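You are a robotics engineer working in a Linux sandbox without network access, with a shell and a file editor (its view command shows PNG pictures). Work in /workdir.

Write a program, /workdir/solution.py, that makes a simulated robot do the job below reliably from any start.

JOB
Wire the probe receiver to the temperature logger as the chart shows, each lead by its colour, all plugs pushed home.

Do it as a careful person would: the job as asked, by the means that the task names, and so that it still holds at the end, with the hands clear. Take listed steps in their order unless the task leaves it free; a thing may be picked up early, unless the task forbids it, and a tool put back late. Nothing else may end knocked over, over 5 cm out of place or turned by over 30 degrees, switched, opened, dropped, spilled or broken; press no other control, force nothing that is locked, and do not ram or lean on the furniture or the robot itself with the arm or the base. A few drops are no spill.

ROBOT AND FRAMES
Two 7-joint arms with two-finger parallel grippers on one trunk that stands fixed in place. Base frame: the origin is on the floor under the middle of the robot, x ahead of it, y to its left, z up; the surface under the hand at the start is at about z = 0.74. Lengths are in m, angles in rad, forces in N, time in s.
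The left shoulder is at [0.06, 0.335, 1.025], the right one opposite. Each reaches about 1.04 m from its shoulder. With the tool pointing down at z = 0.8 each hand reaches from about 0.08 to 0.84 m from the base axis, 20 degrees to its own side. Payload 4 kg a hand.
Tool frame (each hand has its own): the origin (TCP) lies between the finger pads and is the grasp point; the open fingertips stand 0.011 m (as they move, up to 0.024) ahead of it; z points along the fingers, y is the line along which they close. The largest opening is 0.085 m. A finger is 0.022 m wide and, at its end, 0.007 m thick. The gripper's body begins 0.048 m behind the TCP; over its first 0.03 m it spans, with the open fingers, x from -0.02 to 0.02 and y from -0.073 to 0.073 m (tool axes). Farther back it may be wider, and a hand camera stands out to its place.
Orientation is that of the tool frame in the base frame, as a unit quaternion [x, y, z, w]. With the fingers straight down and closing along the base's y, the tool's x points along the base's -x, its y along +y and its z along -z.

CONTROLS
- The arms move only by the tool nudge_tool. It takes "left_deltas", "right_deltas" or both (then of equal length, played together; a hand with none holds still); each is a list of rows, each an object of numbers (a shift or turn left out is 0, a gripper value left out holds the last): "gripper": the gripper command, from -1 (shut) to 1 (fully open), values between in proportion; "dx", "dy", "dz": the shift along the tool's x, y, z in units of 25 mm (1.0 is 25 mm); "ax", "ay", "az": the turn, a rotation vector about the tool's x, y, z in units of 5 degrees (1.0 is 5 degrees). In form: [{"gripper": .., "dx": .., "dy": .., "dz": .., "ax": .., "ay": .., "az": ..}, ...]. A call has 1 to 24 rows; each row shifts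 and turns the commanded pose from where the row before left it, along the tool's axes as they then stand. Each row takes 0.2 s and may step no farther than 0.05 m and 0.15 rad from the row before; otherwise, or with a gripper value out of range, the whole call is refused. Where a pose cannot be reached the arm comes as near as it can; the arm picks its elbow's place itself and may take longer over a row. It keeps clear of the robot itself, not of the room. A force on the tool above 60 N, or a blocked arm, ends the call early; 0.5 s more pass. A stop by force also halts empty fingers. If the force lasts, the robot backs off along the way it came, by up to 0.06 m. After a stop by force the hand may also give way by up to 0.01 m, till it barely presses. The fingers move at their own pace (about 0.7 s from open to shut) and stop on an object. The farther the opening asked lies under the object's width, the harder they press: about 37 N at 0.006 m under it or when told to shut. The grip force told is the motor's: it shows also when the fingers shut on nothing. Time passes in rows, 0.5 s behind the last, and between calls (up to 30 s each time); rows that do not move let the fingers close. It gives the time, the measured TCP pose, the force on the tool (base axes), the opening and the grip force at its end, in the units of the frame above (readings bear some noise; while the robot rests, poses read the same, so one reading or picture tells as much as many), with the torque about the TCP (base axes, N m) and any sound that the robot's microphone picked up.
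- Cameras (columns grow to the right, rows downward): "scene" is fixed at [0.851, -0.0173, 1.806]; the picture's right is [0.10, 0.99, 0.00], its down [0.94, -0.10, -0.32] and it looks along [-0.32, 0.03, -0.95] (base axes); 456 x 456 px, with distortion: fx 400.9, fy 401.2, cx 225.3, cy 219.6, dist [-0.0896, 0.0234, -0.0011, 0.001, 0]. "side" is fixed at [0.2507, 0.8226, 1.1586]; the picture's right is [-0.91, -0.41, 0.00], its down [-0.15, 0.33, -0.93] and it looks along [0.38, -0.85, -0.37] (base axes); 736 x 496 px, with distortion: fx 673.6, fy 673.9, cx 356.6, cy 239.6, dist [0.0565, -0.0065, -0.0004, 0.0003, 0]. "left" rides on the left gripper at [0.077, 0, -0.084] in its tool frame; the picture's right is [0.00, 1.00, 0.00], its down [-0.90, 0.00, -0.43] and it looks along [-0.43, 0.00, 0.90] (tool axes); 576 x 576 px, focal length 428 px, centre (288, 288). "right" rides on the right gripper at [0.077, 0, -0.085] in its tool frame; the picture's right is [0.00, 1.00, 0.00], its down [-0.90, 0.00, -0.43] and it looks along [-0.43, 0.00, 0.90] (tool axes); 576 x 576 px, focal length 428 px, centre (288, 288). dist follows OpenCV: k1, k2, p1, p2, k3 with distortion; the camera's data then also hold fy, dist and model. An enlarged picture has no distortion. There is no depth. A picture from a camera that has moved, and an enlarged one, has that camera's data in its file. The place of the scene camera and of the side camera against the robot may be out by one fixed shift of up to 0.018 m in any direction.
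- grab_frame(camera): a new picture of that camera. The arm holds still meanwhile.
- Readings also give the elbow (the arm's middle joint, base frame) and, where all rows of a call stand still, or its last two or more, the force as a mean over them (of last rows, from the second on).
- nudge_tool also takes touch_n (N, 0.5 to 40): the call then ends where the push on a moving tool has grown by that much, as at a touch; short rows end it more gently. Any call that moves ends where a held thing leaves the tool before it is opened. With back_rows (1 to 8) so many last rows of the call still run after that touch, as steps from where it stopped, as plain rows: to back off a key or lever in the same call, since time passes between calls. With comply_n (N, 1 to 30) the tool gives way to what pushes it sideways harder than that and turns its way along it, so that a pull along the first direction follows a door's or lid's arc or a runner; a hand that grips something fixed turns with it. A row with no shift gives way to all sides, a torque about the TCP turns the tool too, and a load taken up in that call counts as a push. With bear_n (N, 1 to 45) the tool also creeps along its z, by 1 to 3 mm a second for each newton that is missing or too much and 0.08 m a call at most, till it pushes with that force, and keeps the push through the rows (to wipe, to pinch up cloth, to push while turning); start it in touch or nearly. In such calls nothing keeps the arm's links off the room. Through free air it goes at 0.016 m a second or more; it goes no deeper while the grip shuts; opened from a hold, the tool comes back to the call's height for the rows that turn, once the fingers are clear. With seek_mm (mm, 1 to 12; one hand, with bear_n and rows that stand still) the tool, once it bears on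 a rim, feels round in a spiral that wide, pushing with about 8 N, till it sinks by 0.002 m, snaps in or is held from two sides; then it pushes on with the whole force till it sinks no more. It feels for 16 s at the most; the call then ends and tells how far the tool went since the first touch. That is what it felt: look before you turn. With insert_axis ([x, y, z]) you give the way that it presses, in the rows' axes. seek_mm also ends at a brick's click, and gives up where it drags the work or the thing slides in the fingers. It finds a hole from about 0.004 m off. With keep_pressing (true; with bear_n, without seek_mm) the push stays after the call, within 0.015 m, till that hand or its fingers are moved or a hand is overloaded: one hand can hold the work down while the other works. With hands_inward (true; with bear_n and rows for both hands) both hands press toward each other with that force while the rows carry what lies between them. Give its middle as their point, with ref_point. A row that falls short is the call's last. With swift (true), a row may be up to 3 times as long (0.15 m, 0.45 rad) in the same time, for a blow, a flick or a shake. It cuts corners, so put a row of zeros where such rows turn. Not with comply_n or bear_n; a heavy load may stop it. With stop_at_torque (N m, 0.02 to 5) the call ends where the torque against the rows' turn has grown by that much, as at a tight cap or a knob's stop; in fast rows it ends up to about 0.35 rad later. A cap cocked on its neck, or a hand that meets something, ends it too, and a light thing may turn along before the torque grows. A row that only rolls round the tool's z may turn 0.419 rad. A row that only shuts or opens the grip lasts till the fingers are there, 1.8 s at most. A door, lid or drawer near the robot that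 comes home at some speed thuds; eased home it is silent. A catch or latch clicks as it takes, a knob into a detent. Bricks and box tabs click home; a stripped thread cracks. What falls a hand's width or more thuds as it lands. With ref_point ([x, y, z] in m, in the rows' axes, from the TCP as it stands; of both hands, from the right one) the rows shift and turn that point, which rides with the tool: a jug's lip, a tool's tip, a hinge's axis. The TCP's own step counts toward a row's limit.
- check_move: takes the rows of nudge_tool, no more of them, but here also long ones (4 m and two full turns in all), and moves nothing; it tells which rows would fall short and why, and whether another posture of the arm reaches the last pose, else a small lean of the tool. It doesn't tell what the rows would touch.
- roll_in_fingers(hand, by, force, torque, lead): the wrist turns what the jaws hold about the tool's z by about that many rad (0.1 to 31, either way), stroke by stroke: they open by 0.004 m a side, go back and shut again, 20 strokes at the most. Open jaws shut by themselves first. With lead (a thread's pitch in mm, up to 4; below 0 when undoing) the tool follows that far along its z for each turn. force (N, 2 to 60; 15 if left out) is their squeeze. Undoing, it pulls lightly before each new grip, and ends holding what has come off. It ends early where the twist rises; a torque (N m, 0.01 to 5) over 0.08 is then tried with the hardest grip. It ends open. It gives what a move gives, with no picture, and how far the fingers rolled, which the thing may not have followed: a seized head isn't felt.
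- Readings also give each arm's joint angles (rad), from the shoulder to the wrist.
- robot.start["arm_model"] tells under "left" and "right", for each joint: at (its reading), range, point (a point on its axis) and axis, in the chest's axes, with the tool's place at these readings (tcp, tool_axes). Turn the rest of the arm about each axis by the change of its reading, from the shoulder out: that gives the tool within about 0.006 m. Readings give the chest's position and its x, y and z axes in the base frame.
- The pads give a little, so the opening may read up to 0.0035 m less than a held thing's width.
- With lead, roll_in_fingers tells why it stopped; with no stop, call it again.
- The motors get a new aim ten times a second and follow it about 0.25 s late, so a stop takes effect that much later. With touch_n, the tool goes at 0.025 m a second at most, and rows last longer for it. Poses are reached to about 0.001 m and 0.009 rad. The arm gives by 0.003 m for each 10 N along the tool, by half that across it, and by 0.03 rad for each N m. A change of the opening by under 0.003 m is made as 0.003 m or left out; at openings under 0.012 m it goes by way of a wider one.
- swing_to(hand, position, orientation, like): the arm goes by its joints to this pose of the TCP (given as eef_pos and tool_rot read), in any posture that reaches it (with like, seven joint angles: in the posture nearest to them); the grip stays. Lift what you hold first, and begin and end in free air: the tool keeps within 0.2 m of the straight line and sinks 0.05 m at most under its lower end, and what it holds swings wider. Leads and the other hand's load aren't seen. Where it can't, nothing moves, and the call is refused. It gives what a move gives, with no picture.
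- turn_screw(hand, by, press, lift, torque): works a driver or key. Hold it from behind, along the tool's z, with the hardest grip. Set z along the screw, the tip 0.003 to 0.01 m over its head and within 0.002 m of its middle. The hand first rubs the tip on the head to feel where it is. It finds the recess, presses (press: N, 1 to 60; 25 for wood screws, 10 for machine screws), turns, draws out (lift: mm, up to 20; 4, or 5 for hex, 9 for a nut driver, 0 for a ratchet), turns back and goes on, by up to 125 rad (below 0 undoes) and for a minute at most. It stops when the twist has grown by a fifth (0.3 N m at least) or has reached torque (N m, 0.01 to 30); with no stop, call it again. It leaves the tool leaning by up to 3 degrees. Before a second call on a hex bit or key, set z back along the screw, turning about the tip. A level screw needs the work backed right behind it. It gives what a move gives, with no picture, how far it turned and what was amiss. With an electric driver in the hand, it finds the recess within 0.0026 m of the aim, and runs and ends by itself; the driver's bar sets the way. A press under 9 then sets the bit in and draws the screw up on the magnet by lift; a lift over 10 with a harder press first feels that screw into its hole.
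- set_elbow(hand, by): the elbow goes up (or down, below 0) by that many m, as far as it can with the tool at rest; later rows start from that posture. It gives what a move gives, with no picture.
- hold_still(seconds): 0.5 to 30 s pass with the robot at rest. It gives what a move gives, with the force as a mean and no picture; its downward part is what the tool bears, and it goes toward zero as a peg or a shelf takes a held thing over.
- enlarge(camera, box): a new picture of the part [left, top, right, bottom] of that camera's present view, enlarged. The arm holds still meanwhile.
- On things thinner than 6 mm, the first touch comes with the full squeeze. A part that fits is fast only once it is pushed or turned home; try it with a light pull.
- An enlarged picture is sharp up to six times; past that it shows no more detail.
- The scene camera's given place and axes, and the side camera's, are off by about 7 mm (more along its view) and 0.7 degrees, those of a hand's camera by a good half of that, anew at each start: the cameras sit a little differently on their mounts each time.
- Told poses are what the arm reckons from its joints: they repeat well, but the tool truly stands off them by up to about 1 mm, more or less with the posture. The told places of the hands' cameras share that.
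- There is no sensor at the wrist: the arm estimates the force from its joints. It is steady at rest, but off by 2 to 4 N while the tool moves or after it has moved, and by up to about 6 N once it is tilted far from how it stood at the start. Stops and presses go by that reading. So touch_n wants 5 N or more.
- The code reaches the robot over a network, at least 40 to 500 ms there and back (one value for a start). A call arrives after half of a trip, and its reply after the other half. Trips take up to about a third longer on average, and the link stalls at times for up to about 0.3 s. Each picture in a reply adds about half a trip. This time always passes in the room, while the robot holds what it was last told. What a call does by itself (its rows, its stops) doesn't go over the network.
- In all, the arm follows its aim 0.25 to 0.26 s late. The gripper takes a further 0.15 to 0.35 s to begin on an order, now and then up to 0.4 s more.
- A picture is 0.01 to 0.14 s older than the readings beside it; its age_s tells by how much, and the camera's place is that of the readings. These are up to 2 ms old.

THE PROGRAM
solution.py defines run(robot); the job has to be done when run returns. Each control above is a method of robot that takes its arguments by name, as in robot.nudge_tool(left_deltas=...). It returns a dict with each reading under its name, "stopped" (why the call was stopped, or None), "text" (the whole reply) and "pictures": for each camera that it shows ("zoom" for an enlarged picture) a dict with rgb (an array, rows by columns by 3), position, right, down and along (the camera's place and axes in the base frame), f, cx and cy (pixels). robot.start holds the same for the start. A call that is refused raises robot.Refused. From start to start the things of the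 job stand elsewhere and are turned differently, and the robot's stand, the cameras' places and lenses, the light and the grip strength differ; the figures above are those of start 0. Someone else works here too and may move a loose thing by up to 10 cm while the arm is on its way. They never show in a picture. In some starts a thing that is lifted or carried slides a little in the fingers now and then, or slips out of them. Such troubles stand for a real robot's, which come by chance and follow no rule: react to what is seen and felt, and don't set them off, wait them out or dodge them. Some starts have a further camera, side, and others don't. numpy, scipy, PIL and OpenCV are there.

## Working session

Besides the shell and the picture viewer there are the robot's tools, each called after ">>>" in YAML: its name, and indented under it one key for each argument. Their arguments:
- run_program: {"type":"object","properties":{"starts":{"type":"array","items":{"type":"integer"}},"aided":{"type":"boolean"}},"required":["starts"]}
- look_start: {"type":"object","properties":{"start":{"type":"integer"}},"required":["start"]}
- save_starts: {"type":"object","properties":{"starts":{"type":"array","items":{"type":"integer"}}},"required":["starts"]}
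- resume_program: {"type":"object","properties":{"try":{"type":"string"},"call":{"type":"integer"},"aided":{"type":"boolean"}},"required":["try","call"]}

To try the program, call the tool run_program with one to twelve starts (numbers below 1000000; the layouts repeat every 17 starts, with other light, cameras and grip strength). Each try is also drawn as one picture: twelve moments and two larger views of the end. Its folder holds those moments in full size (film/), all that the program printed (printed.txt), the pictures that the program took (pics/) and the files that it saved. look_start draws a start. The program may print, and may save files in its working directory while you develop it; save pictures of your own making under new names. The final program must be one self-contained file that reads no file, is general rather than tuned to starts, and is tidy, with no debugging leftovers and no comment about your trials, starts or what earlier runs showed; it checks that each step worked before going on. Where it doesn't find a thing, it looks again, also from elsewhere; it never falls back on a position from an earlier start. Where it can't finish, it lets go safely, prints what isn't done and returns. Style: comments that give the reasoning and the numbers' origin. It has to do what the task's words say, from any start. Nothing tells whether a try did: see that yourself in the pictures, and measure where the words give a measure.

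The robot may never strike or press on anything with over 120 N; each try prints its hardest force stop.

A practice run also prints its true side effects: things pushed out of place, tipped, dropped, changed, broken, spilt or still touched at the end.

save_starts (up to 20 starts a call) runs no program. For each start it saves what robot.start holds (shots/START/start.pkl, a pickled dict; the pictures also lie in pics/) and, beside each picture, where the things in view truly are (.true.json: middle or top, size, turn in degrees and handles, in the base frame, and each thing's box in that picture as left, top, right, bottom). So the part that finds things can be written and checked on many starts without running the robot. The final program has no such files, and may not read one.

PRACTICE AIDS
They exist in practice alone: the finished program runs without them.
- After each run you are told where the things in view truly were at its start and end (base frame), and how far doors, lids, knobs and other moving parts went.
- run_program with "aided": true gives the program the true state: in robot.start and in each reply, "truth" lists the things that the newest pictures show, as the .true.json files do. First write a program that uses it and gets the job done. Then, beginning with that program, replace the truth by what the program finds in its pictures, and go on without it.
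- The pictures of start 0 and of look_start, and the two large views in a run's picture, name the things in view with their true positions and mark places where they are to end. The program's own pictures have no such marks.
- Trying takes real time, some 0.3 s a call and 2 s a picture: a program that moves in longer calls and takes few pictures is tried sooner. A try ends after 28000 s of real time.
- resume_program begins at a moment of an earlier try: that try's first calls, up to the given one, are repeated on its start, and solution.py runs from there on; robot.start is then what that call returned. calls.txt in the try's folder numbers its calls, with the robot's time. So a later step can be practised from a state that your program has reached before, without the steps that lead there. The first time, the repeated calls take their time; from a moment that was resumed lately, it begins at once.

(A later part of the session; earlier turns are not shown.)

```bash
cd /workdir && cat cand.py && cat t26.py && cat t23.py && cat mkprobe.py && cat p1.txt
```

```text
def top_print(view, row, box, margin=0.0):
    low, high = OUTLINE[box] + [[-margin], [margin]]
    corner = row.centre + high[0] * row.ahead + high[1] * row.left
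    size = tuple(int(round(length / PRINT_STEP)) for length in (high - low)[::-1])
    pixels = PRINT_STEP * view.K[0, 0] / np.linalg.norm(row.centre - view.position)
    flat, seen = view.flatten(corner, -PRINT_STEP * row.left, -PRINT_STEP * row.ahead, size, view.smoothed(max(0.7, 0.3 * pixels))[0])
    image = np.log(grey(flat) + 10)
    detail = np.clip(image - cv2.GaussianBlur(image, (0, 0), 3), -0.2, 0.2)
    return detail * cv2.erode(seen.astype(np.uint8), np.ones((9, 9), np.uint8))

def by_print(view, row, k, box, known_print, half=0.03, margin=0.015):
    aside = OUTLINE[box][1, 1] - PRINT_STEP * np.arange(known_print.shape[1]) - row.local(row.sockets[k])[1]
    near = known_print * (abs(aside) < half)
    score = cv2.matchTemplate(top_print(view, row, box, margin), near.astype(np.float32), cv2.TM_CCORR) / np.square(near).sum()
    _, match, _, pixel = cv2.minMaxLoc(cv2.resize(score, None, fx=9, fy=9, interpolation=cv2.INTER_CUBIC))
    left, ahead = margin - PRINT_STEP * (np.array(pixel) - 4) / 9
    return row.sockets[k] + ahead * row.ahead + left * row.left, match

def by_arc(view, row, k, box, known_print=None, reach=0.012):
    socket = row.sockets[k]
    plan = Plan(socket[:2] - reach - 0.012, socket[:2] + reach + 0.012, socket[2], 0.0003)
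    pixels = plan.step * view.K[0, 0] / np.linalg.norm(socket - view.position)
    image = np.log(grey(plan.draw(view, view.smoothed(max(0.7, 0.5 * pixels))[0])[0]) + 10)
    image = cv2.GaussianBlur(image, (0, 0), 1)
    toward = azimuth(view.position - socket)
    centres = np.stack(np.meshgrid(np.arange(40, image.shape[1] - 40), np.arange(40, image.shape[0] - 40)), -1)
    score = 0
    for angle in toward + np.linspace(-90, 90, 25):
        d = heading(angle); spoke = -np.array([d[1], d[0]]) / plan.step
        step = sample(image, centres + spoke * (RING_RADIUS - 0.0007)) - sample(image, centres + spoke * (RING_RADIUS + 0.0007))
        score = score + np.tanh((1 if box == "logger" else -1) * step / 0.4) / 25
    _, match, _, pixel = cv2.minMaxLoc(score)
    return plan.place(np.array(pixel) + 40), match
from rebuild import *
from multiprocessing import Pool
g=boot();exec(open('cand.py').read(),g)
def one(r):
    cam=g['Camera'](dict(rgb=np.ones((576,576,3))));cam.gain,cam.mount=r['cam']
    v=g['View'](load(r['file']),cam);row=g['Row'](*r['row']);s=row.sockets[r['k']];o={}
    for name in('by_print','by_arc'):
        p,m=g[name](v,row,r['k'],r['box'],r['print']);plug,gap=g['fit_seated'](v,p,r['colour'])
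        o[name]=(*((p-s)*1000)[:2],m,gap*1000,plug.score)
    return o
if __name__=='__main__':
    R=pickle.load(open('seated.pkl','rb'))
    with Pool(2) as P: O=P.map(one,R,10)
    pickle.dump(O,open('seated_out.pkl','wb'))
    home=[i for i,r in enumerate(R) if r['run'][:3]=='041' and r['gap']<2]
    for h in('left','right'):
        I=[i for i in home if R[i]['hand']==h]
        print(h,len(I),'old gap',np.percentile([R[i]['gap'] for i in I],[0,5,50,95,100]).round(1))
        for n in('by_print','by_arc'):
            A=np.array([O[i][n] for i in I]);print('  ',n,'gap',np.percentile(A[:,3],[0,5,50,95,100]).round(1),'match',np.percentile(A[:,2],[0,5,50,100]).round(2),'score',np.percentile(A[:,4],[0,5,50]).round(2),'shift',A[:,:2].mean(0).round(1),A[:,:2].std(0).round(1))
    for r,o in zip(R,O):
        if r['gap']>1.2 or r['score']<0.5 or abs(o['by_print'][3])>1.3 or abs(o['by_arc'][3])>1.3: print(r['file'][5:],r['hand'],r['colour'],r['gap'],r['score'],r['snapped'],'| P',np.round(o['by_print'],2),'| A',np.round(o['by_arc'],2))
from rebuild import *
g=boot();run='044_start590866';B,C=survey(run)
print([c.mount.round(4) for c in C.values()])
P=lambda n,h:g['View'](load(glob.glob(f'runs/{run}/pics/{n:03d}_*.png')[0]),C[h])
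Row=g['Row'];row0=B.rows['receiver']
def show(n,colour,sight=False):
    v=P(n,'left');row=B.rows['receiver'];s=B.socket(colour,'receiver')
    rings=[r for r in g['find_rings'](v,s[:2]-0.06,s[:2]+0.06,s[2]) if r.box=='receiver']
    out=[(row.nearest(r.place)[0],((r.place-row.sockets[row.nearest(r.place)[0]])*1000).round(1)[:2]) for r in rings]
    print(n,colour,'cam',((v.position-s)*1000).round(1),'lean %.1f'%np.degrees(np.arccos(-v.axes[2,2])),out)
    if sight:
        for r in rings:
            if np.linalg.norm(r.place-s)<0.007: B.rows['receiver']=Row(*row.centre+r.place-s,row.yaw)
    else:
        p,gap=g['fit_seated'](v,s,colour);print('    gap %.1f score %.2f'%(gap*1000,p.score),((p.centre-s)*1000).round(1))
        # free in the level, on the box
        fits=[g['fit_plug']([v],g['Plug'].along(s+[dx,dy,0.014],-g['UP'],g['heading'](0)),colour,np.diag(1/np.array([0.006,0.006,0.0003])),np.diag(1/np.array([0.02,0.02,0.4])),(3,2.2)+g['FINE'],g['SEATED']) for dx in(0,0.005,0.01) for dy in(0,-0.005,-0.01,-0.015)]
        p=max(fits,key=lambda p:p.score);print('    if home: score %.2f'%p.score,((p.centre-s)*1000).round(1))
for n in(70,73): show(n,'green',True)
show(96,'green')
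for n in(148,150): show(n,'yellow',True)
for n in(166,181,197,202): show(n,'yellow')
B.follow(P(225,'left'),0.005);print(B.rows['receiver'].centre-row0.centre,B.rows['receiver'].yaw-row0.yaw)
for n in(277,279): show(n,'white',True)
for n in(301,316,331,343): show(n,'white')
# usage: mkprobe.py BODYFILE -> DEV build with the rebuilt survey of 044_start590866 and a custom run()
import sys,os,pickle
from rebuild import *
if not os.path.exists('state590866.pkl'):
    g=boot();B,C=survey('044_start590866')
    r=B.rows['receiver'];B.rows['receiver']=g['Row'](*r.centre+[0.0002,-0.0019,0],r.yaw)
    pickle.dump(dict(rows={k:(*r.centre,r.yaw) for k,r in B.rows.items()},wiring=B.wiring,prints=B.prints,station=B.free_station(),done=['green'],held={},cameras={h:(c.gain,c.mount) for h,c in C.items()}),open('state590866.pkl','wb'))
os.system('./build.sh')
open('solution.py','a').write('\nRESUME = %r\n'%open('state590866.pkl','rb').read()+open(sys.argv[1]).read())
def run(robot):
    robot.start["pictures"] = {h: {"rgb": np.ones((576, 576, 3))} for h in HANDS}
    j = Job(robot); j.restore(); j.colour = "yellow"; j.snapped = {"left"}
    log("pose", j.arms.pose("left"), "reach", np.linalg.norm(reach("left", j.arms.pose("left"))), j.arms.reading["left_joint angles"])
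    note = j.note
    def note2(what, hand):
        note(what, hand); r = j.arms.reading
        log("      reach %.3f" % np.linalg.norm(reach(hand, j.arms.pose(hand))), "q", np.round(r[hand + "_joint angles"], 2), "T", r[hand + "_wrist_torque"], [l for l in r["text"].split("\n") if not l.startswith(("stops so far", "clock", "left_", "right_", "chest", "left joints", "right joints"))])
    j.note = note2
    j.attempt(j.confirm_home, "left")
    robot.grab_frame(camera="scene")
```

```bash
cd /workdir && sed -n 245,490p src/n_job.py
```

```text
        elif np.linalg.norm((position - place)[:2]) < 0.12:
            self.go({hand: [(touching[0] - 0.06 * UP, upright)]}, slack=0.02, step=0.02)
        else:
            # It is lifted over its own middle, so that it drags nothing along, and carried round the boxes.
            # Far out, the hand has to tilt for the arm to reach that height.
            x, y, _ = position - 0.17 * held.out_of((position, now)).axis
            x, y = np.clip(x, 0.52, 0.8), SIDE[hand] * max(SIDE[hand] * y, 0.2)
            tilt = turn([0, -2.7 * max(x - 0.58, 0), 0])
            top = within_reach(hand, (np.array([x, y, high]), tilt @ upright))
            self.go({hand: [shifted(top, -0.15 * UP), top]}, slack=0.02, step=0.025)
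            self.robot.grab_frame(camera="scene")  # DEV
            self.fault("lift", hand)  # DEV
            corner = np.array([place[0] + 0.04, SIDE[hand] * max(0.22, SIDE[hand] * place[1]), high])
            self.go({hand: [(corner, axes), shifted(touching, 0.09 * UP)]}, slack=0.02, step=0.02)
        self.go({hand: [shifted(touching, 0.03 * UP)]}, slack=0.01, step=0.02)
        self.fault("station", hand)  # DEV
        return touching

    def holding_axes(self, hand, turned):
        """The holder's axes at a hand-over. A twisted cord curls round the fingers once it is plugged in."""
        if abs(lean_of(self.held[hand])) > 70:
            # A crosswise hold is given up before that, so only room for the other hand counts.
            return tool_axes(40 * SIDE[hand] * np.sign(self.held[hand].axis[0]) + turned)
        # Bending a straight cord into an arch mirrors the heading of its one end in the arch's plane.
        plane = azimuth(self.socket("left") - self.socket("right"))
        yaw = STATION_HEADING[OTHER[hand]] + 2 * plane - sum(self.socket_heading(each) for each in HANDS)
        low, high, lean = HOLDING[hand]
        return tool_axes(np.clip(np.clip(wrap(yaw - 10, (low + high) / 2), low, high) + turned, low, high), lean)

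    def way_in(self, hand):
        """From a hand's own side to the station, passing wide of a lead that hangs there."""
        gate = self.station + 0.16 * heading(90 if hand == "left" else 228) + 0.16 * UP
        return [(self.station + [0.03, 0.22 * SIDE[hand], 0.2], tool_axes(STATION_HEADING[hand] - 30, 10)),
                (gate, tool_axes(STATION_HEADING[hand], 15))]

    def sight_hanging(self, hand, touching):
        """Stills the lead that the other hand holds, and measures its free plug from two sides."""
        arms, expected = self.arms, self.station + 0.055 * UP
        look = eye_pose(expected, STATION_HEADING[hand] + 17, 30, 0.24)
        self.go({hand: self.way_in(hand) + [look]}, slack=0.05, opening=WIDE_OPEN)
        # The table stops the swinging, and a lift of under 0.01 m a second does not set it off again.
        lift = [shifted(touching, rise * UP) for rise in (-0.03, -0.02, 0.01, 0.028)]
        self.go({OTHER[hand]: lift}, step=(0.02, 0.005, 0.0015, 0.003))
        guess = find_hanging(arms.look(hand, expected, 0.085), self.colour, expected)
        if guess is None or guess.score < SEEN:
            raise Trouble("the hanging plug is not to be seen")
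        self.show("GUESS", guess)  # DEV
        first = arms.look(hand, guess.centre)
        self.go({hand: [eye_pose(guess.centre, STATION_HEADING[hand] - 17, 32, 0.23)]}, slack=0.05)
        plug = fit_hanging([first, arms.look(hand, guess.centre)], guess, self.colour)
        self.show("HANG", plug)  # DEV
        # A kinked cord may tilt it; past 55 degrees it more likely lies on something.
        if plug.score < SEEN or -plug.axis[2] < np.cos(np.radians(55)):
            raise Trouble("the plug does not hang free")
        return plug

    def take_hanging(self, hand):
        """Takes the free plug in the hold that it needs for a socket."""
        arms, holder = self.arms, OTHER[hand]
        # At each new try the lead is turned, so that a kinked end shows another side.
        turned = (0, 45, -45)[self.takers.count(hand) % 3]
        self.takers.append(hand)
        plug = self.sight_hanging(hand, self.hang_over(holder, self.station, self.holding_axes(holder, turned)))

        def askew(yaw):
            # The pads turn the square plug flat, which twists the cord, and so does a change of heading.
            return abs(wrap(4 * (azimuth(plug.axes[:, 0]) - yaw))) / 4 + 0.4 * abs(yaw - STATION_HEADING[hand])

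        for yaw in sorted(STATION_HEADING[hand] + np.arange(-24, 25, 6), key=askew):
            # The hand keeps nearer its usual lean than a tilted plug would have it: upright it would meet the cord.
            toward = np.degrees(np.arcsin(plug.axis @ heading(yaw)))
            pose = hold_pose(plug, heading(yaw), LEAN + np.clip(toward - 8, 0, 10) + np.clip(toward + 20, -8, 0))
            path = [shifted(pose, 0.05 * heading(yaw) + 0.02 * UP), shifted(pose, 0.03 * heading(yaw)), pose]
            room = min((pose[0] + HULL @ pose[1].T)[:, 2].min() - TABLE_Z, *map(self.bench.room, path))
            log("   room %.3f" % room)  # DEV
            if room > 0.008 and arms.can_move({hand: path}):
                break
        else:
            raise Trouble("the hanging plug is out of reach")
        log("   yaw", yaw, "askew", askew(yaw), "toward", toward)  # DEV
        self.go({hand: path[:2]}, opening=0.04)
        self.go({hand: [pose]}, step=0.01)
        arms.grip([hand], 0)
        # Caught by its corners the plug reads up to 0.02 m, until it turns flat.
        if not 0.011 < arms.width(hand) < 0.02:
            raise Trouble("the fingers missed the plug")
        held = plug.into(arms.pose(hand))
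        self.held[hand] = Plug.along(held.centre * [1, 0, 1], held.axis * [1, 0, 1], np.array([0, 1.0, 0]))
        self.measure_held(hand)
        self.fault("holder", holder)  # DEV

    def put_down(self, hand):
        """Lets go of one plug just above the table, while the other hand keeps its end with little slack."""
        arms, keeper = self.arms, OTHER[hand]
        pose, out = arms.pose(hand), np.array([0, SIDE[hand], 0])
        # A plug that hangs at the cord's full length is low already.
        if pose[0][2] > arms.pose(keeper)[0][2] - 0.15:
            low = over_table((self.station + 0.13 * out, pose[1]), 0.02)
            above = np.r_[low[0][:2], min(pose[0][2], low[0][2] + 0.19)], low[1]
            aside = self.station - 0.06 * out + 0.1 * UP, tool_axes(STATION_HEADING[keeper], LEAN)
            first = arms.pose(keeper)[0] + 0.025 * UP, aside[1]
            paths = {hand: [shifted(pose, 0.03 * out), above, low], keeper: [first, aside, aside]}
            self.go(paths, slack=0.02, step=0.025)
        del self.held[hand]
        self.withdraw(hand)

    def lay_down(self, hand):
        """Lays the lead out across the station, the free plug first, and lets go of it."""
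        out = np.array([0, SIDE[hand], 0])
        axes = laying_axes(self.held[hand], azimuth(-out))
        self.hang_over(hand, self.station + 0.15 * out, axes)
        end = over_table((self.station - 0.15 * out, axes), 0.005)
        path = [shifted(end, 0.14 * out + 0.2 * UP), shifted(end, 0.04 * out + 0.04 * UP), end]
        self.go({hand: path}, slack=0.02, step=(0.02, 0.02, 0.01))
        # Held by this plug the lead could not be handed over, so the next pick is to prefer the other.
        self.tried.append(self.held.pop(hand).out_of(end).centre)
        self.arms.grip([hand], 0.03)
        self.go({hand: [shifted(end, 0.05 * UP), shifted(end, 0.22 * UP + 0.15 * out)]}, slack=0.05, step=0.025)
        self.robot.grab_frame(camera="scene")  # DEV

    # ---- plugging in

    def socket(self, hand):
        return self.bench.socket(self.colour, BOX[hand])

    def socket_heading(self, hand):
        """Square to the box, or turned toward the shoulder if the arm is too short to hover 0.185 m over it so."""
        for yaw in self.bench.rows[BOX[hand]].yaw + SOCKET_HEADING[hand] + np.arange(0, 36, 5):
            hovering = self.socket(hand) + 0.185 * UP + 0.012 * heading(yaw), tool_axes(yaw, LEAN)
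            if np.linalg.norm(reach(hand, hovering)) < 0.72:
                break
        return yaw

    def socket_pose(self, hand, height):
        """The pin upright, that high over its socket. Earlier pins tell by how much this hand's aim is off."""
        axes = tool_axes(self.socket_heading(hand), lean_of(self.held[hand]))
        return self.socket(hand) + np.median(self.offsets[hand], 0) + height * UP - axes @ self.held[hand].tip, axes

    def pin(self, hand):
        """Where the pin's tip is, from the middle of its socket."""
        return self.held[hand].out_of(self.arms.pose(hand)).tip - self.socket(hand)

    def carry_to_front(self):
        """Both plugs side by side over the station, above the height of the loops."""
        self.go({"right": [(self.station + [0.01, -0.05, 0.215], tool_axes(175, LEAN))],
                 "left": [(self.station + [0.085, 0.09, 0.215], tool_axes(STATION_HEADING["left"], LEAN))]},
                slack=0.02, step=0.02)

    def lanes(self):
        """The way to the sockets in three stages: before the logger, at its socket, and at both sockets."""
        logger = self.bench.rows["logger"]
        # At 0.03 m the pins clear the bodies of other plugs, and the fingers pass under the loops.
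        ends = {hand: self.socket_pose(hand, 0.03) for hand in HANDS}
        # The right one starts 0.1 m before its socket, or as far as the folding of its elbow allows.
        fronts = [length * heading(self.socket_heading("right")) for length in np.linspace(0.1, 0, 6)]
        within = (front for front in fronts if np.linalg.norm(reach("right", shifted(ends["right"], front))) > 0.26)
        front = next(within, fronts[-1])
        gate = shifted(ends["right"], front)
        # The left plug keeps above the loops and within 0.2 m of the right one, which leaves the cord its bends.
        span, over = self.socket("left") - self.socket("right"), 0.11 * UP
        escort = shifted(ends["left"], front - span + 0.11 * logger.ahead + 0.06 * logger.left + over)
        sides = [length * heading(self.socket_heading("left")) for length in np.linspace(0.07, 0, 8)]
        side = next((side for side in sides if np.linalg.norm(span + side + over) < 0.2), sides[-1])
        return ({"left": [escort], "right": [shifted(gate, 0.1 * UP)]},
                {"left": [escort, shifted(ends["left"], side + over)], "right": [gate, ends["right"]]},
                {"left": [shifted(ends["left"], side), ends["left"]], "right": [ends["right"]] * 2})

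    def sight_socket(self, hand):
        """Corrects a row by the ring that the hand is bound for; tells whether the ring is there."""
        rows, box, socket = self.bench.rows, BOX[hand], self.socket(hand)
        rings = find_rings(self.arms.look(hand, socket, 0.05), socket[:2] - 0.03, socket[:2] + 0.03, socket[2])
        log("RING", hand, [(r.box, ((r.place - socket) * 1000).round(1)) for r in rings])  # DEV
        for ring in rings:
            if ring.box == box and np.linalg.norm(ring.place - socket) < 0.007:
                rows[box] = Row(*rows[box].centre + ring.place - socket, rows[box].yaw)
                return True
        return False

    def skim_in(self, wary):
        """Brings the plugs over their sockets; if `wary`, it gives up where a socket is not seen in its place.

        They come in low and level and push loops aside: fingers that come from above get inside a loop, and
        drag the box along as they leave.
        """
        for stage, hand in enumerate(("right", "left")):
            self.go(self.lanes()[stage], slack=0.004, step=0.018)
            self.fault("lane%d" % stage)  # DEV
            if not self.sight_socket(hand) and wary:
                return False
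        self.go(self.lanes()[2], step=0.018)
        self.robot.grab_frame(camera="scene")  # DEV
        self.fault("lane2")  # DEV
        for hand in HANDS:
            self.sight_socket(hand)
        return True

    def rise(self):
        """Takes both pins straight up to 0.14 m over the boxes, slowly at first as they may be in their holes."""
        paths = {hand: [shifted(self.arms.pose(hand), up * UP) for up in (0.02, 0.14 - self.pin(hand)[2])]
                 for hand in HANDS}
        self.go(paths, slack=0.02, step=(0.006, 0.025))

    def press(self, hand, force, aside=(0, 0, 0), rows=5, **options):
        """Shifts `aside`, then bears straight down with that force, which stays on; notes if the plug snaps in."""
        pose = self.arms.pose(hand)
        self.arms.nudge({hand: [row_between(pose, shifted(pose, aside))] + [{}] * (rows - 1)}, bear_n=force,
                        insert_axis=[float(v) for v in pose[1].T @ -UP], **options)
        if "snap" in self.arms.reading["text"]:
            self.snapped.add(hand)

    def enter(self, hand):
        """Sets the pin into its hole as far as a light push takes it; after a miss it feels for the hole."""
        for options in ({}, {"seek_mm": 5}, {"seek_mm": 5}):
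            self.go({hand: [self.socket_pose(hand, 0.008), self.socket_pose(hand, 0.002)]}, step=(0.008, 0.003))
            # 9 N is clear of the force reading's error and too little to turn the plug in the fingers.
            self.press(hand, 9, rows=8, **options)
            self.note("ENTER", hand)  # DEV
            # On the ring the pin seems to sink by 2 mm at most, as the pads give; at 0.019 m the fingers meet the box.
            if self.pin(hand)[2] < -0.022:
                raise Trouble("the box is not where it was seen")
            if self.pin(hand)[2] < -0.003:
                self.offsets[hand].append(np.clip(self.pin(hand), -0.003, 0.003) * [1, 1, 0])
                return
            self.press(hand, 1)
            self.go({hand: [shifted(self.arms.pose(hand), 0.015 * UP)]}, step=0.005)
            self.measure_held(hand)
            if not fit_for_socket(self.held[hand]):
                break
        raise Trouble("a pin did not find its hole")

    def set_in(self):
        """Sets both pins into their holes before either is pushed home: that cannot be undone on a loose box."""
        self.snapped.clear()
        self.carry_to_front()
        self.fault("front")  # DEV
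        if self.fault("rows"):  # DEV
            box = ("logger", "receiver")[len(self.done) % 2]  # DEV
            self.bench.rows[box] = Row(*self.bench.rows[box].centre + [-0.02, 0.055, 0], self.bench.rows[box].yaw + 8)  # DEV
        if not self.skim_in(wary=True):
            self.rise()
            self.look_at_boxes()
            self.skim_in(wary=False)
        for hand in HANDS:
            self.measure_held(hand)
        if not all(map(fit_for_socket, self.held.values())):
            raise Trouble("a plug has slid in the fingers")
```

```bash
cd /workdir && cat src/a_base.py src/b_sockets.py
```

```text
"""Wires the probe receiver to the temperature logger as the chart behind them shows.

The hands' cameras first measure both rows of sockets and read the chart. Then, lead by lead: one hand picks up a
plug and lets the lead hang, the other takes the free plug, both pins are set into their sockets, and the plugs are
pushed home and looked at. Every step is checked by sight or touch, and one that fails is undone and tried again.

Lengths are in metres and in the base frame, headings in degrees. A pose is (position, axes as columns).
"""
from collections import namedtuple
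from itertools import product

import cv2
import numpy as np
from scipy.linalg import block_diag
from scipy.optimize import least_squares, linear_sum_assignment
from scipy.spatial.transform import Rotation

UP = np.array([0.0, 0.0, 1.0])
HANDS = ("left", "right")
OTHER = {"left": "right", "right": "left"}
SIDE = {"left": 1.0, "right": -1.0}

# From the robot's description.
TABLE_Z = 0.74
WIDE_OPEN = 0.085
CAMERA_AT = np.array([0.077, 0.0, -0.084])  # a hand's camera, in the tool's frame
CAMERA_AXES = np.array([[0, 1, 0], [-0.903, 0, -0.43], [-0.43, 0, 0.903]]).T
FOCAL, PICTURE = 428, 576  # its focal length and its picture's side, in pixels

# The boxes' measured build. Their places, and which socket is which, are found anew each time.
BOX_HEIGHT = 0.041
SOCKETS, PITCH, RING_RADIUS = 7, 0.038, 0.009
FAULTS = ["lift", "lane1 left", "moved", "front right", "station", "lane2 right", "rows", "holder", "lane2 left", "lane1 right", "front left", "lane0 right"][:0]  # DEV
np.set_printoptions(precision=4, suppress=True, linewidth=220)  # DEV


def log(*a):  # DEV
    print(*a, file=open("trace.txt", "a"))  # DEV


# ---------------------------------------------------------------- geometry and pictures

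def unit(v):
    v = np.asarray(v, float)
    return v / np.linalg.norm(v)


def heading(degrees):
    a = np.radians(degrees)
    return np.array([np.cos(a), np.sin(a), 0.0])


def azimuth(v):
    return float(np.degrees(np.arctan2(v[1], v[0])))


def wrap(degrees, about=0.0):
    return (degrees - about + 180.0) % 360.0 - 180.0 + about


def turn(rotvec):
    return Rotation.from_rotvec(rotvec).as_matrix()


def rotvec(matrix):
    return Rotation.from_matrix(matrix).as_rotvec()


def tool_axes(yaw, lean=0.0):
    """Fingers down with the camera toward `yaw`; `lean` lays the wrist over to that side."""
    side, a = heading(yaw), np.radians(lean)
    z = -UP * np.cos(a) - side * np.sin(a)
    x = side * np.cos(a) - UP * np.sin(a)
    return np.column_stack([x, np.cross(z, x), z])


class Camera:
    """What is learnt about a hand's camera: its colour gain and its mounting error (shift, then turn)."""

    def __init__(self, picture):
        # The upper half of a hand's first picture is mostly grey table, which is scaled to 110.
        self.gain = 110 / np.maximum(np.median(picture["rgb"][:300].reshape(-1, 3), 0), 1)
        self.mount = np.zeros(6)


class View:
    """A picture, freed of its camera's colour cast, with the pinhole model that goes with it."""

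    def __init__(self, picture, camera):
        self.camera = camera
        self.rgb = (picture["rgb"] * camera.gain).astype(np.float32)
        self.size = np.array(self.rgb.shape[1::-1])
        # The told centre counts from the picture's corner, OpenCV from the first pixel's middle.
        f, cx, cy = picture["f"], picture["cx"] - 0.5, picture["cy"] - 0.5
        self.K = np.array([[f, 0, cx], [0, f, cy], [0, 0, 1]])
        # The told axes are rounded; the nearest true rotation stands in for them.
        u, _, vt = np.linalg.svd(np.column_stack([picture[k] for k in ("right", "down", "along")]))
        self.told = np.asarray(picture["position"], float), u @ vt
        self.blurred = {}
        self.correct()

    def correct(self):
        """Applies the camera's mounting error, as it is known by now."""
        position, axes = self.told
        self.position = position + axes @ self.camera.mount[:3]
        self.axes = axes @ turn(self.camera.mount[3:])

    def smoothed(self, step):
        """The picture smoothed for sampling every `step` pixels, and the step in colour that its grain still makes."""
        level = max(0, int(round(2 * np.log2(2 * step))))
        if level not in self.blurred:
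            image = cv2.GaussianBlur(self.rgb, (0, 0), 0.5 * 2 ** (level / 2))
            coarse = image[::2 + level, ::2 + level]
            # Second differences leave smooth shading out; they are root three times as noisy as first ones.
            # Their 30th percentile is free of edges, and is 0.77 of the mean size of noise in three colours.
            rough = np.linalg.norm(np.diff(coarse, 2, axis=1), axis=-1)
            self.blurred[level] = image, np.percentile(rough, 30) / 0.77 / np.sqrt(3)
        return self.blurred[level]

    def project(self, points):
        c = (np.asarray(points) - self.position) @ self.axes @ self.K.T
        return c[..., :2] / np.maximum(c[..., 2:], 1e-3)

    def ray(self, pixels):
        pixels = np.asarray(pixels, float)
        d = np.concatenate([pixels, np.ones(pixels.shape[:-1] + (1,))], -1)
        d = d @ np.linalg.inv(self.K).T @ self.axes.T
        return d / np.linalg.norm(d, axis=-1, keepdims=True)

    def at_height(self, pixels, z):
        d = self.ray(pixels)
        return self.position + d * (z - self.position[2]) / d[..., 2:]

    def flatten(self, origin, across, down, size, image=None):
        """Redraws the plane whose pixel (column, row) lies at origin + column*across + row*down: (image, in view)."""
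        H = self.K @ self.axes.T @ np.column_stack([across, down, origin - self.position])
        flags = cv2.INTER_LINEAR | cv2.WARP_INVERSE_MAP
        flat = cv2.warpPerspective(self.rgb if image is None else image, H, size, flags=flags)
        seen = cv2.warpPerspective(np.full(self.rgb.shape[:2], 255, np.uint8), H, size, flags=flags) == 255
        columns, rows = np.arange(size[0]), np.arange(size[1])[:, None]
        return flat, seen & (H[2, 0] * columns + H[2, 1] * rows + H[2, 2] > 0)


class Plan:
    """A level rectangle seen from above, upright for the robot: x runs up, y to the left."""

    def __init__(self, low, high, z, step):
        self.origin = np.array([high[0], high[1], z])
        self.across, self.down = np.array([0, -step, 0.0]), np.array([-step, 0, 0.0])
        self.size = int((high[1] - low[1]) / step) + 1, int((high[0] - low[0]) / step) + 1
        self.step = step

    def draw(self, view, image=None):
        return view.flatten(self.origin, self.across, self.down, self.size, image)

    def place(self, pixels):
        pixels = np.asarray(pixels, float)
        return self.origin + pixels[..., :1] * self.across + pixels[..., 1:] * self.down


def sample(image, pixels):
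    """Bilinear samples of an image at an array of (column, row)."""
    flat = np.asarray(pixels, np.float32).reshape(-1, 2)
    count = len(flat)
    # remap takes no side longer than 32767, so the list is folded.
    flat = np.concatenate([flat, np.zeros((-count % 1024, 2), np.float32)]).reshape(-1, 1024, 2)
    got = cv2.remap(image, flat, None, cv2.INTER_LINEAR, borderMode=cv2.BORDER_REPLICATE)
    return got.reshape((-1,) + image.shape[2:])[:count].reshape(np.shape(pixels)[:-1] + image.shape[2:])


def grey(rgb):
    return rgb.astype(np.float32).mean(-1)


def peaks(score, least, spacing):
    """(column, row) of the local maxima of a score map, the best first."""
    top = cv2.dilate(score, np.ones((spacing, spacing), np.uint8))
    rows, columns = np.nonzero((score >= top) & (score > least))
    return np.column_stack([columns, rows])[np.argsort(-score[rows, columns])]


# ---------------------------------------------------------------- sockets

# The corners of each box's top, as (ahead, left) from the middle of its row of sockets.
OUTLINE = {"receiver": np.array([[-0.043, -0.143], [0.050, 0.143]]),
           "logger": np.array([[-0.071, -0.143], [0.022, 0.143]])}
PRINT_STEP = 0.0015  # fine enough for the labels' strokes
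Ring = namedtuple("Ring", "box view pixel place")


def fit_ring(image, centre, radius, sign):
    """Fits a circle to the rim of a socket's ring; None if too little of it is there."""
    angles = np.linspace(0, 2 * np.pi, 48, endpoint=False)
    spokes = np.column_stack([np.cos(angles), np.sin(angles)])
    radii = radius * np.linspace(0.72, 1.28, 29)
    # The rim is the strongest step along each spoke. Two thirds of the spokes have to agree, so a cord may cross it.
    for _ in range(2):
        profile = sample(image, centre + spokes[:, None] * radii[:, None])
        step = sign * (profile[:, :-2] - profile[:, 2:])
        weight = np.maximum(step - 0.5 * step.max(1, keepdims=True), 0) + 1e-9
        rim = centre + spokes * ((weight @ radii[1:-1]) / weight.sum(1))[:, None]
        clear = step.max(1) > 0.3 * np.median(step.max(1))
        good = clear
        for limit in (0.15, 0.08, 0.05):
            if good.sum() < 30:
                return None
            a = np.column_stack([2 * rim, np.ones(len(rim))])
            x, y, c = np.linalg.lstsq(a[good], (rim[good] ** 2).sum(1), rcond=None)[0]
            centre, found = np.array([x, y]), np.sqrt(c + x * x + y * y)
            good = clear & (abs(np.linalg.norm(rim - centre, axis=1) - found) < limit * radius)
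    return (centre, found) if good.sum() >= 32 and abs(found / radius - 1) < 0.14 else None


def find_rings(view, low, high, z):
    """Free sockets in a rectangle: a grey ring, lighter than the logger and darker than the receiver."""
    plan = Plan(low, high, z, 0.0007)  # what a pixel covers from 0.3 m
    flat, seen = plan.draw(view)
    image = cv2.GaussianBlur(grey(flat), (0, 0), 0.7)
    radius = RING_RADIUS / plan.step
    half = int(1.25 * radius)
    r = np.hypot(*np.mgrid[-half:half + 1, -half:half + 1]) / radius
    inside = cv2.erode(seen.astype(np.uint8), np.ones((2 * half + 1,) * 2, np.uint8))[half:-half, half:-half]
    rings = []
    # The template holds the greys of the hole and the box's top, as shares of the ring's own.
    for box, sign, around in (("logger", 1, 0.3), ("receiver", -1, 1.9)):
        template = np.where(r < 0.22, 0.3, np.where(r < 1, 1.0, around)).astype(np.float32)
        score = cv2.matchTemplate(image, cv2.GaussianBlur(template, (0, 0), 1.0), cv2.TM_CCOEFF_NORMED)
        for peak in peaks(score * inside, 0.55, int(2 * radius))[:20]:
            ring = fit_ring(image, peak + float(half), radius, sign)
            if ring is None:
                continue
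            # Print may be round too, but it lacks the even face that differs from both the top and the hole.
            patch = cv2.getRectSubPix(image, (2 * half + 1,) * 2, tuple(ring[0]))
            face, rim = np.median(patch[(r > 0.45) & (r < 0.8)]), np.median(patch[(r > 1.1) & (r < 1.25)])
            if sign * (face - rim) > 0.15 * max(face, rim) and abs(patch[r < 0.25] / face - 1).max() > 0.07:
                place = plan.place(ring[0])
                rings.append(Ring(box, view, view.project(place), place))
    return rings


class Row:
    """A box's row of sockets, counted from the robot's left; `yaw` points across it, away from the robot."""

    def __init__(self, x, y, z, yaw):
        self.centre, self.yaw = np.array([x, y, z]), yaw
        self.ahead, self.left = heading(yaw), heading(yaw + 90)
        self.sockets = self.centre + PITCH * ((SOCKETS - 1) / 2 - np.arange(SOCKETS))[:, None] * self.left

    def nearest(self, place):
        """(number, level distance) of the socket nearest to a place."""
        gaps = np.linalg.norm(self.sockets[:, :2] - place[:2], axis=1)
        return int(gaps.argmin()), gaps.min()

    def local(self, place):
        """A place as (ahead, left, up) from the row's middle."""
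        return np.array([self.ahead, self.left, UP]) @ (place - self.centre)

    def clearance(self, place, box):
        """How far a place lies outside the box's outline, seen from above."""
        low, high = OUTLINE[box]
        local = self.local(place)[:2]
        return np.linalg.norm(np.maximum(np.maximum(low - local, local - high), 0))


def whole_row(rings):
    """The row through the most rings, with both its ends among them and one socket missing at most; or None."""
    best, most = None, SOCKETS - 2
    for a in rings:
        for b in rings:
            span = a.place - b.place
            if span[1] > 0 and abs(np.linalg.norm(span) - PITCH * (SOCKETS - 1)) < 0.4 * PITCH:
                row = Row(*(a.place + b.place) / 2, azimuth(span) - 90)
                count = len({k for k, gap in (row.nearest(ring.place) for ring in rings) if gap < 0.008})
                if count > most:
                    best, most = row, count
    return best


def adjust(rings, rows, cameras):
    """Fits the rows and the cameras' mounting errors to all sightings of the rings; gives the new rows."""
    rings = [(ring, *rows[ring.box].nearest(ring.place)) for ring in rings]
    rings = [(ring, k) for ring, k, gap in rings if gap < 0.4 * PITCH]
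    views = {ring.view for ring, _ in rings}
    count = 6 * len(cameras)

    def apply(x):
        for camera, mount in zip(cameras, x[:count].reshape(-1, 6)):
            camera.mount = mount.copy()
        for view in views:
            view.correct()
        return {box: Row(*values) for box, values in zip(rows, x[count:].reshape(-1, 4))}

    def misses(x):
        fitted = apply(x)
        pixels = [ring.view.project(fitted[ring.box].sockets[k]) - ring.pixel for ring, k in rings]
        # A ring is placed to half a pixel; a mount is off by about 4 mm and 0.4 degrees.
        return np.r_[np.ravel(pixels) / 0.5, x[:count] / np.tile([0.004] * 3 + [0.007] * 3, len(cameras))]

    first = np.concatenate([camera.mount for camera in cameras] + [[*r.centre, r.yaw] for r in rows.values()])
    return apply(least_squares(misses, first, loss="soft_l1", x_scale="jac").x)


def sightings_agree(rings, rows):
    """Whether no view saw a whole row elsewhere; the arm's own error makes for up to 2 mm, and twice that passes."""
    for box, row in rows.items():
        for view in {ring.view for ring in rings}:
            gaps = [row.nearest(view.at_height(ring.pixel, row.centre[2]))[1]
                    for ring in rings if ring.box == box and ring.view is view]
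            if len(gaps) > 4 and np.percentile(gaps, 30) > 0.004:
                return False
    return True


def top_print(view, row, box, margin=0.0):
    """The print on a box's top and a margin round it, freed of the lighting; 0 where the view does not reach."""
    low, high = OUTLINE[box] + [[-margin], [margin]]
    corner = row.centre + high[0] * row.ahead + high[1] * row.left
    size = tuple(int(round(length / PRINT_STEP)) for length in (high - low)[::-1])
    flat, seen = view.flatten(corner, -PRINT_STEP * row.left, -PRINT_STEP * row.ahead, size, view.smoothed(0.7)[0])
    # In the logarithm a shadow is an offset, which the blur takes out; clipping keeps cords from outweighing print.
    image = np.log(grey(flat) + 10)
    detail = np.clip(image - cv2.GaussianBlur(image, (0, 0), 3), -0.2, 0.2)
    return detail * cv2.erode(seen.astype(np.uint8), np.ones((9, 9), np.uint8))


def track_box(views, row, box, known_print):
    """Where a box now stands, by its print, which still tells when plugs fill the sockets: (row, match)."""
    # First over the 0.1 m by which someone may have moved it, then finely.
    for margin, turns in ((0.135, np.arange(-45, 46, 3)), (0.009, np.arange(-2, 2.1, 0.5))):
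        fits = []
        for turned in (Row(*row.centre, row.yaw + change) for change in turns):
            image = sum(top_print(view, turned, box, margin) for view in views)
            _, match, _, pixel = cv2.minMaxLoc(cv2.matchTemplate(image + 1e-3, known_print, cv2.TM_CCORR_NORMED))
            left, ahead = margin - PRINT_STEP * np.array(pixel)
            fits.append((Row(*turned.centre + ahead * turned.ahead + left * turned.left, turned.yaw), match))
        row, match = max(fits, key=lambda fit: fit[1])
    return row, match
```

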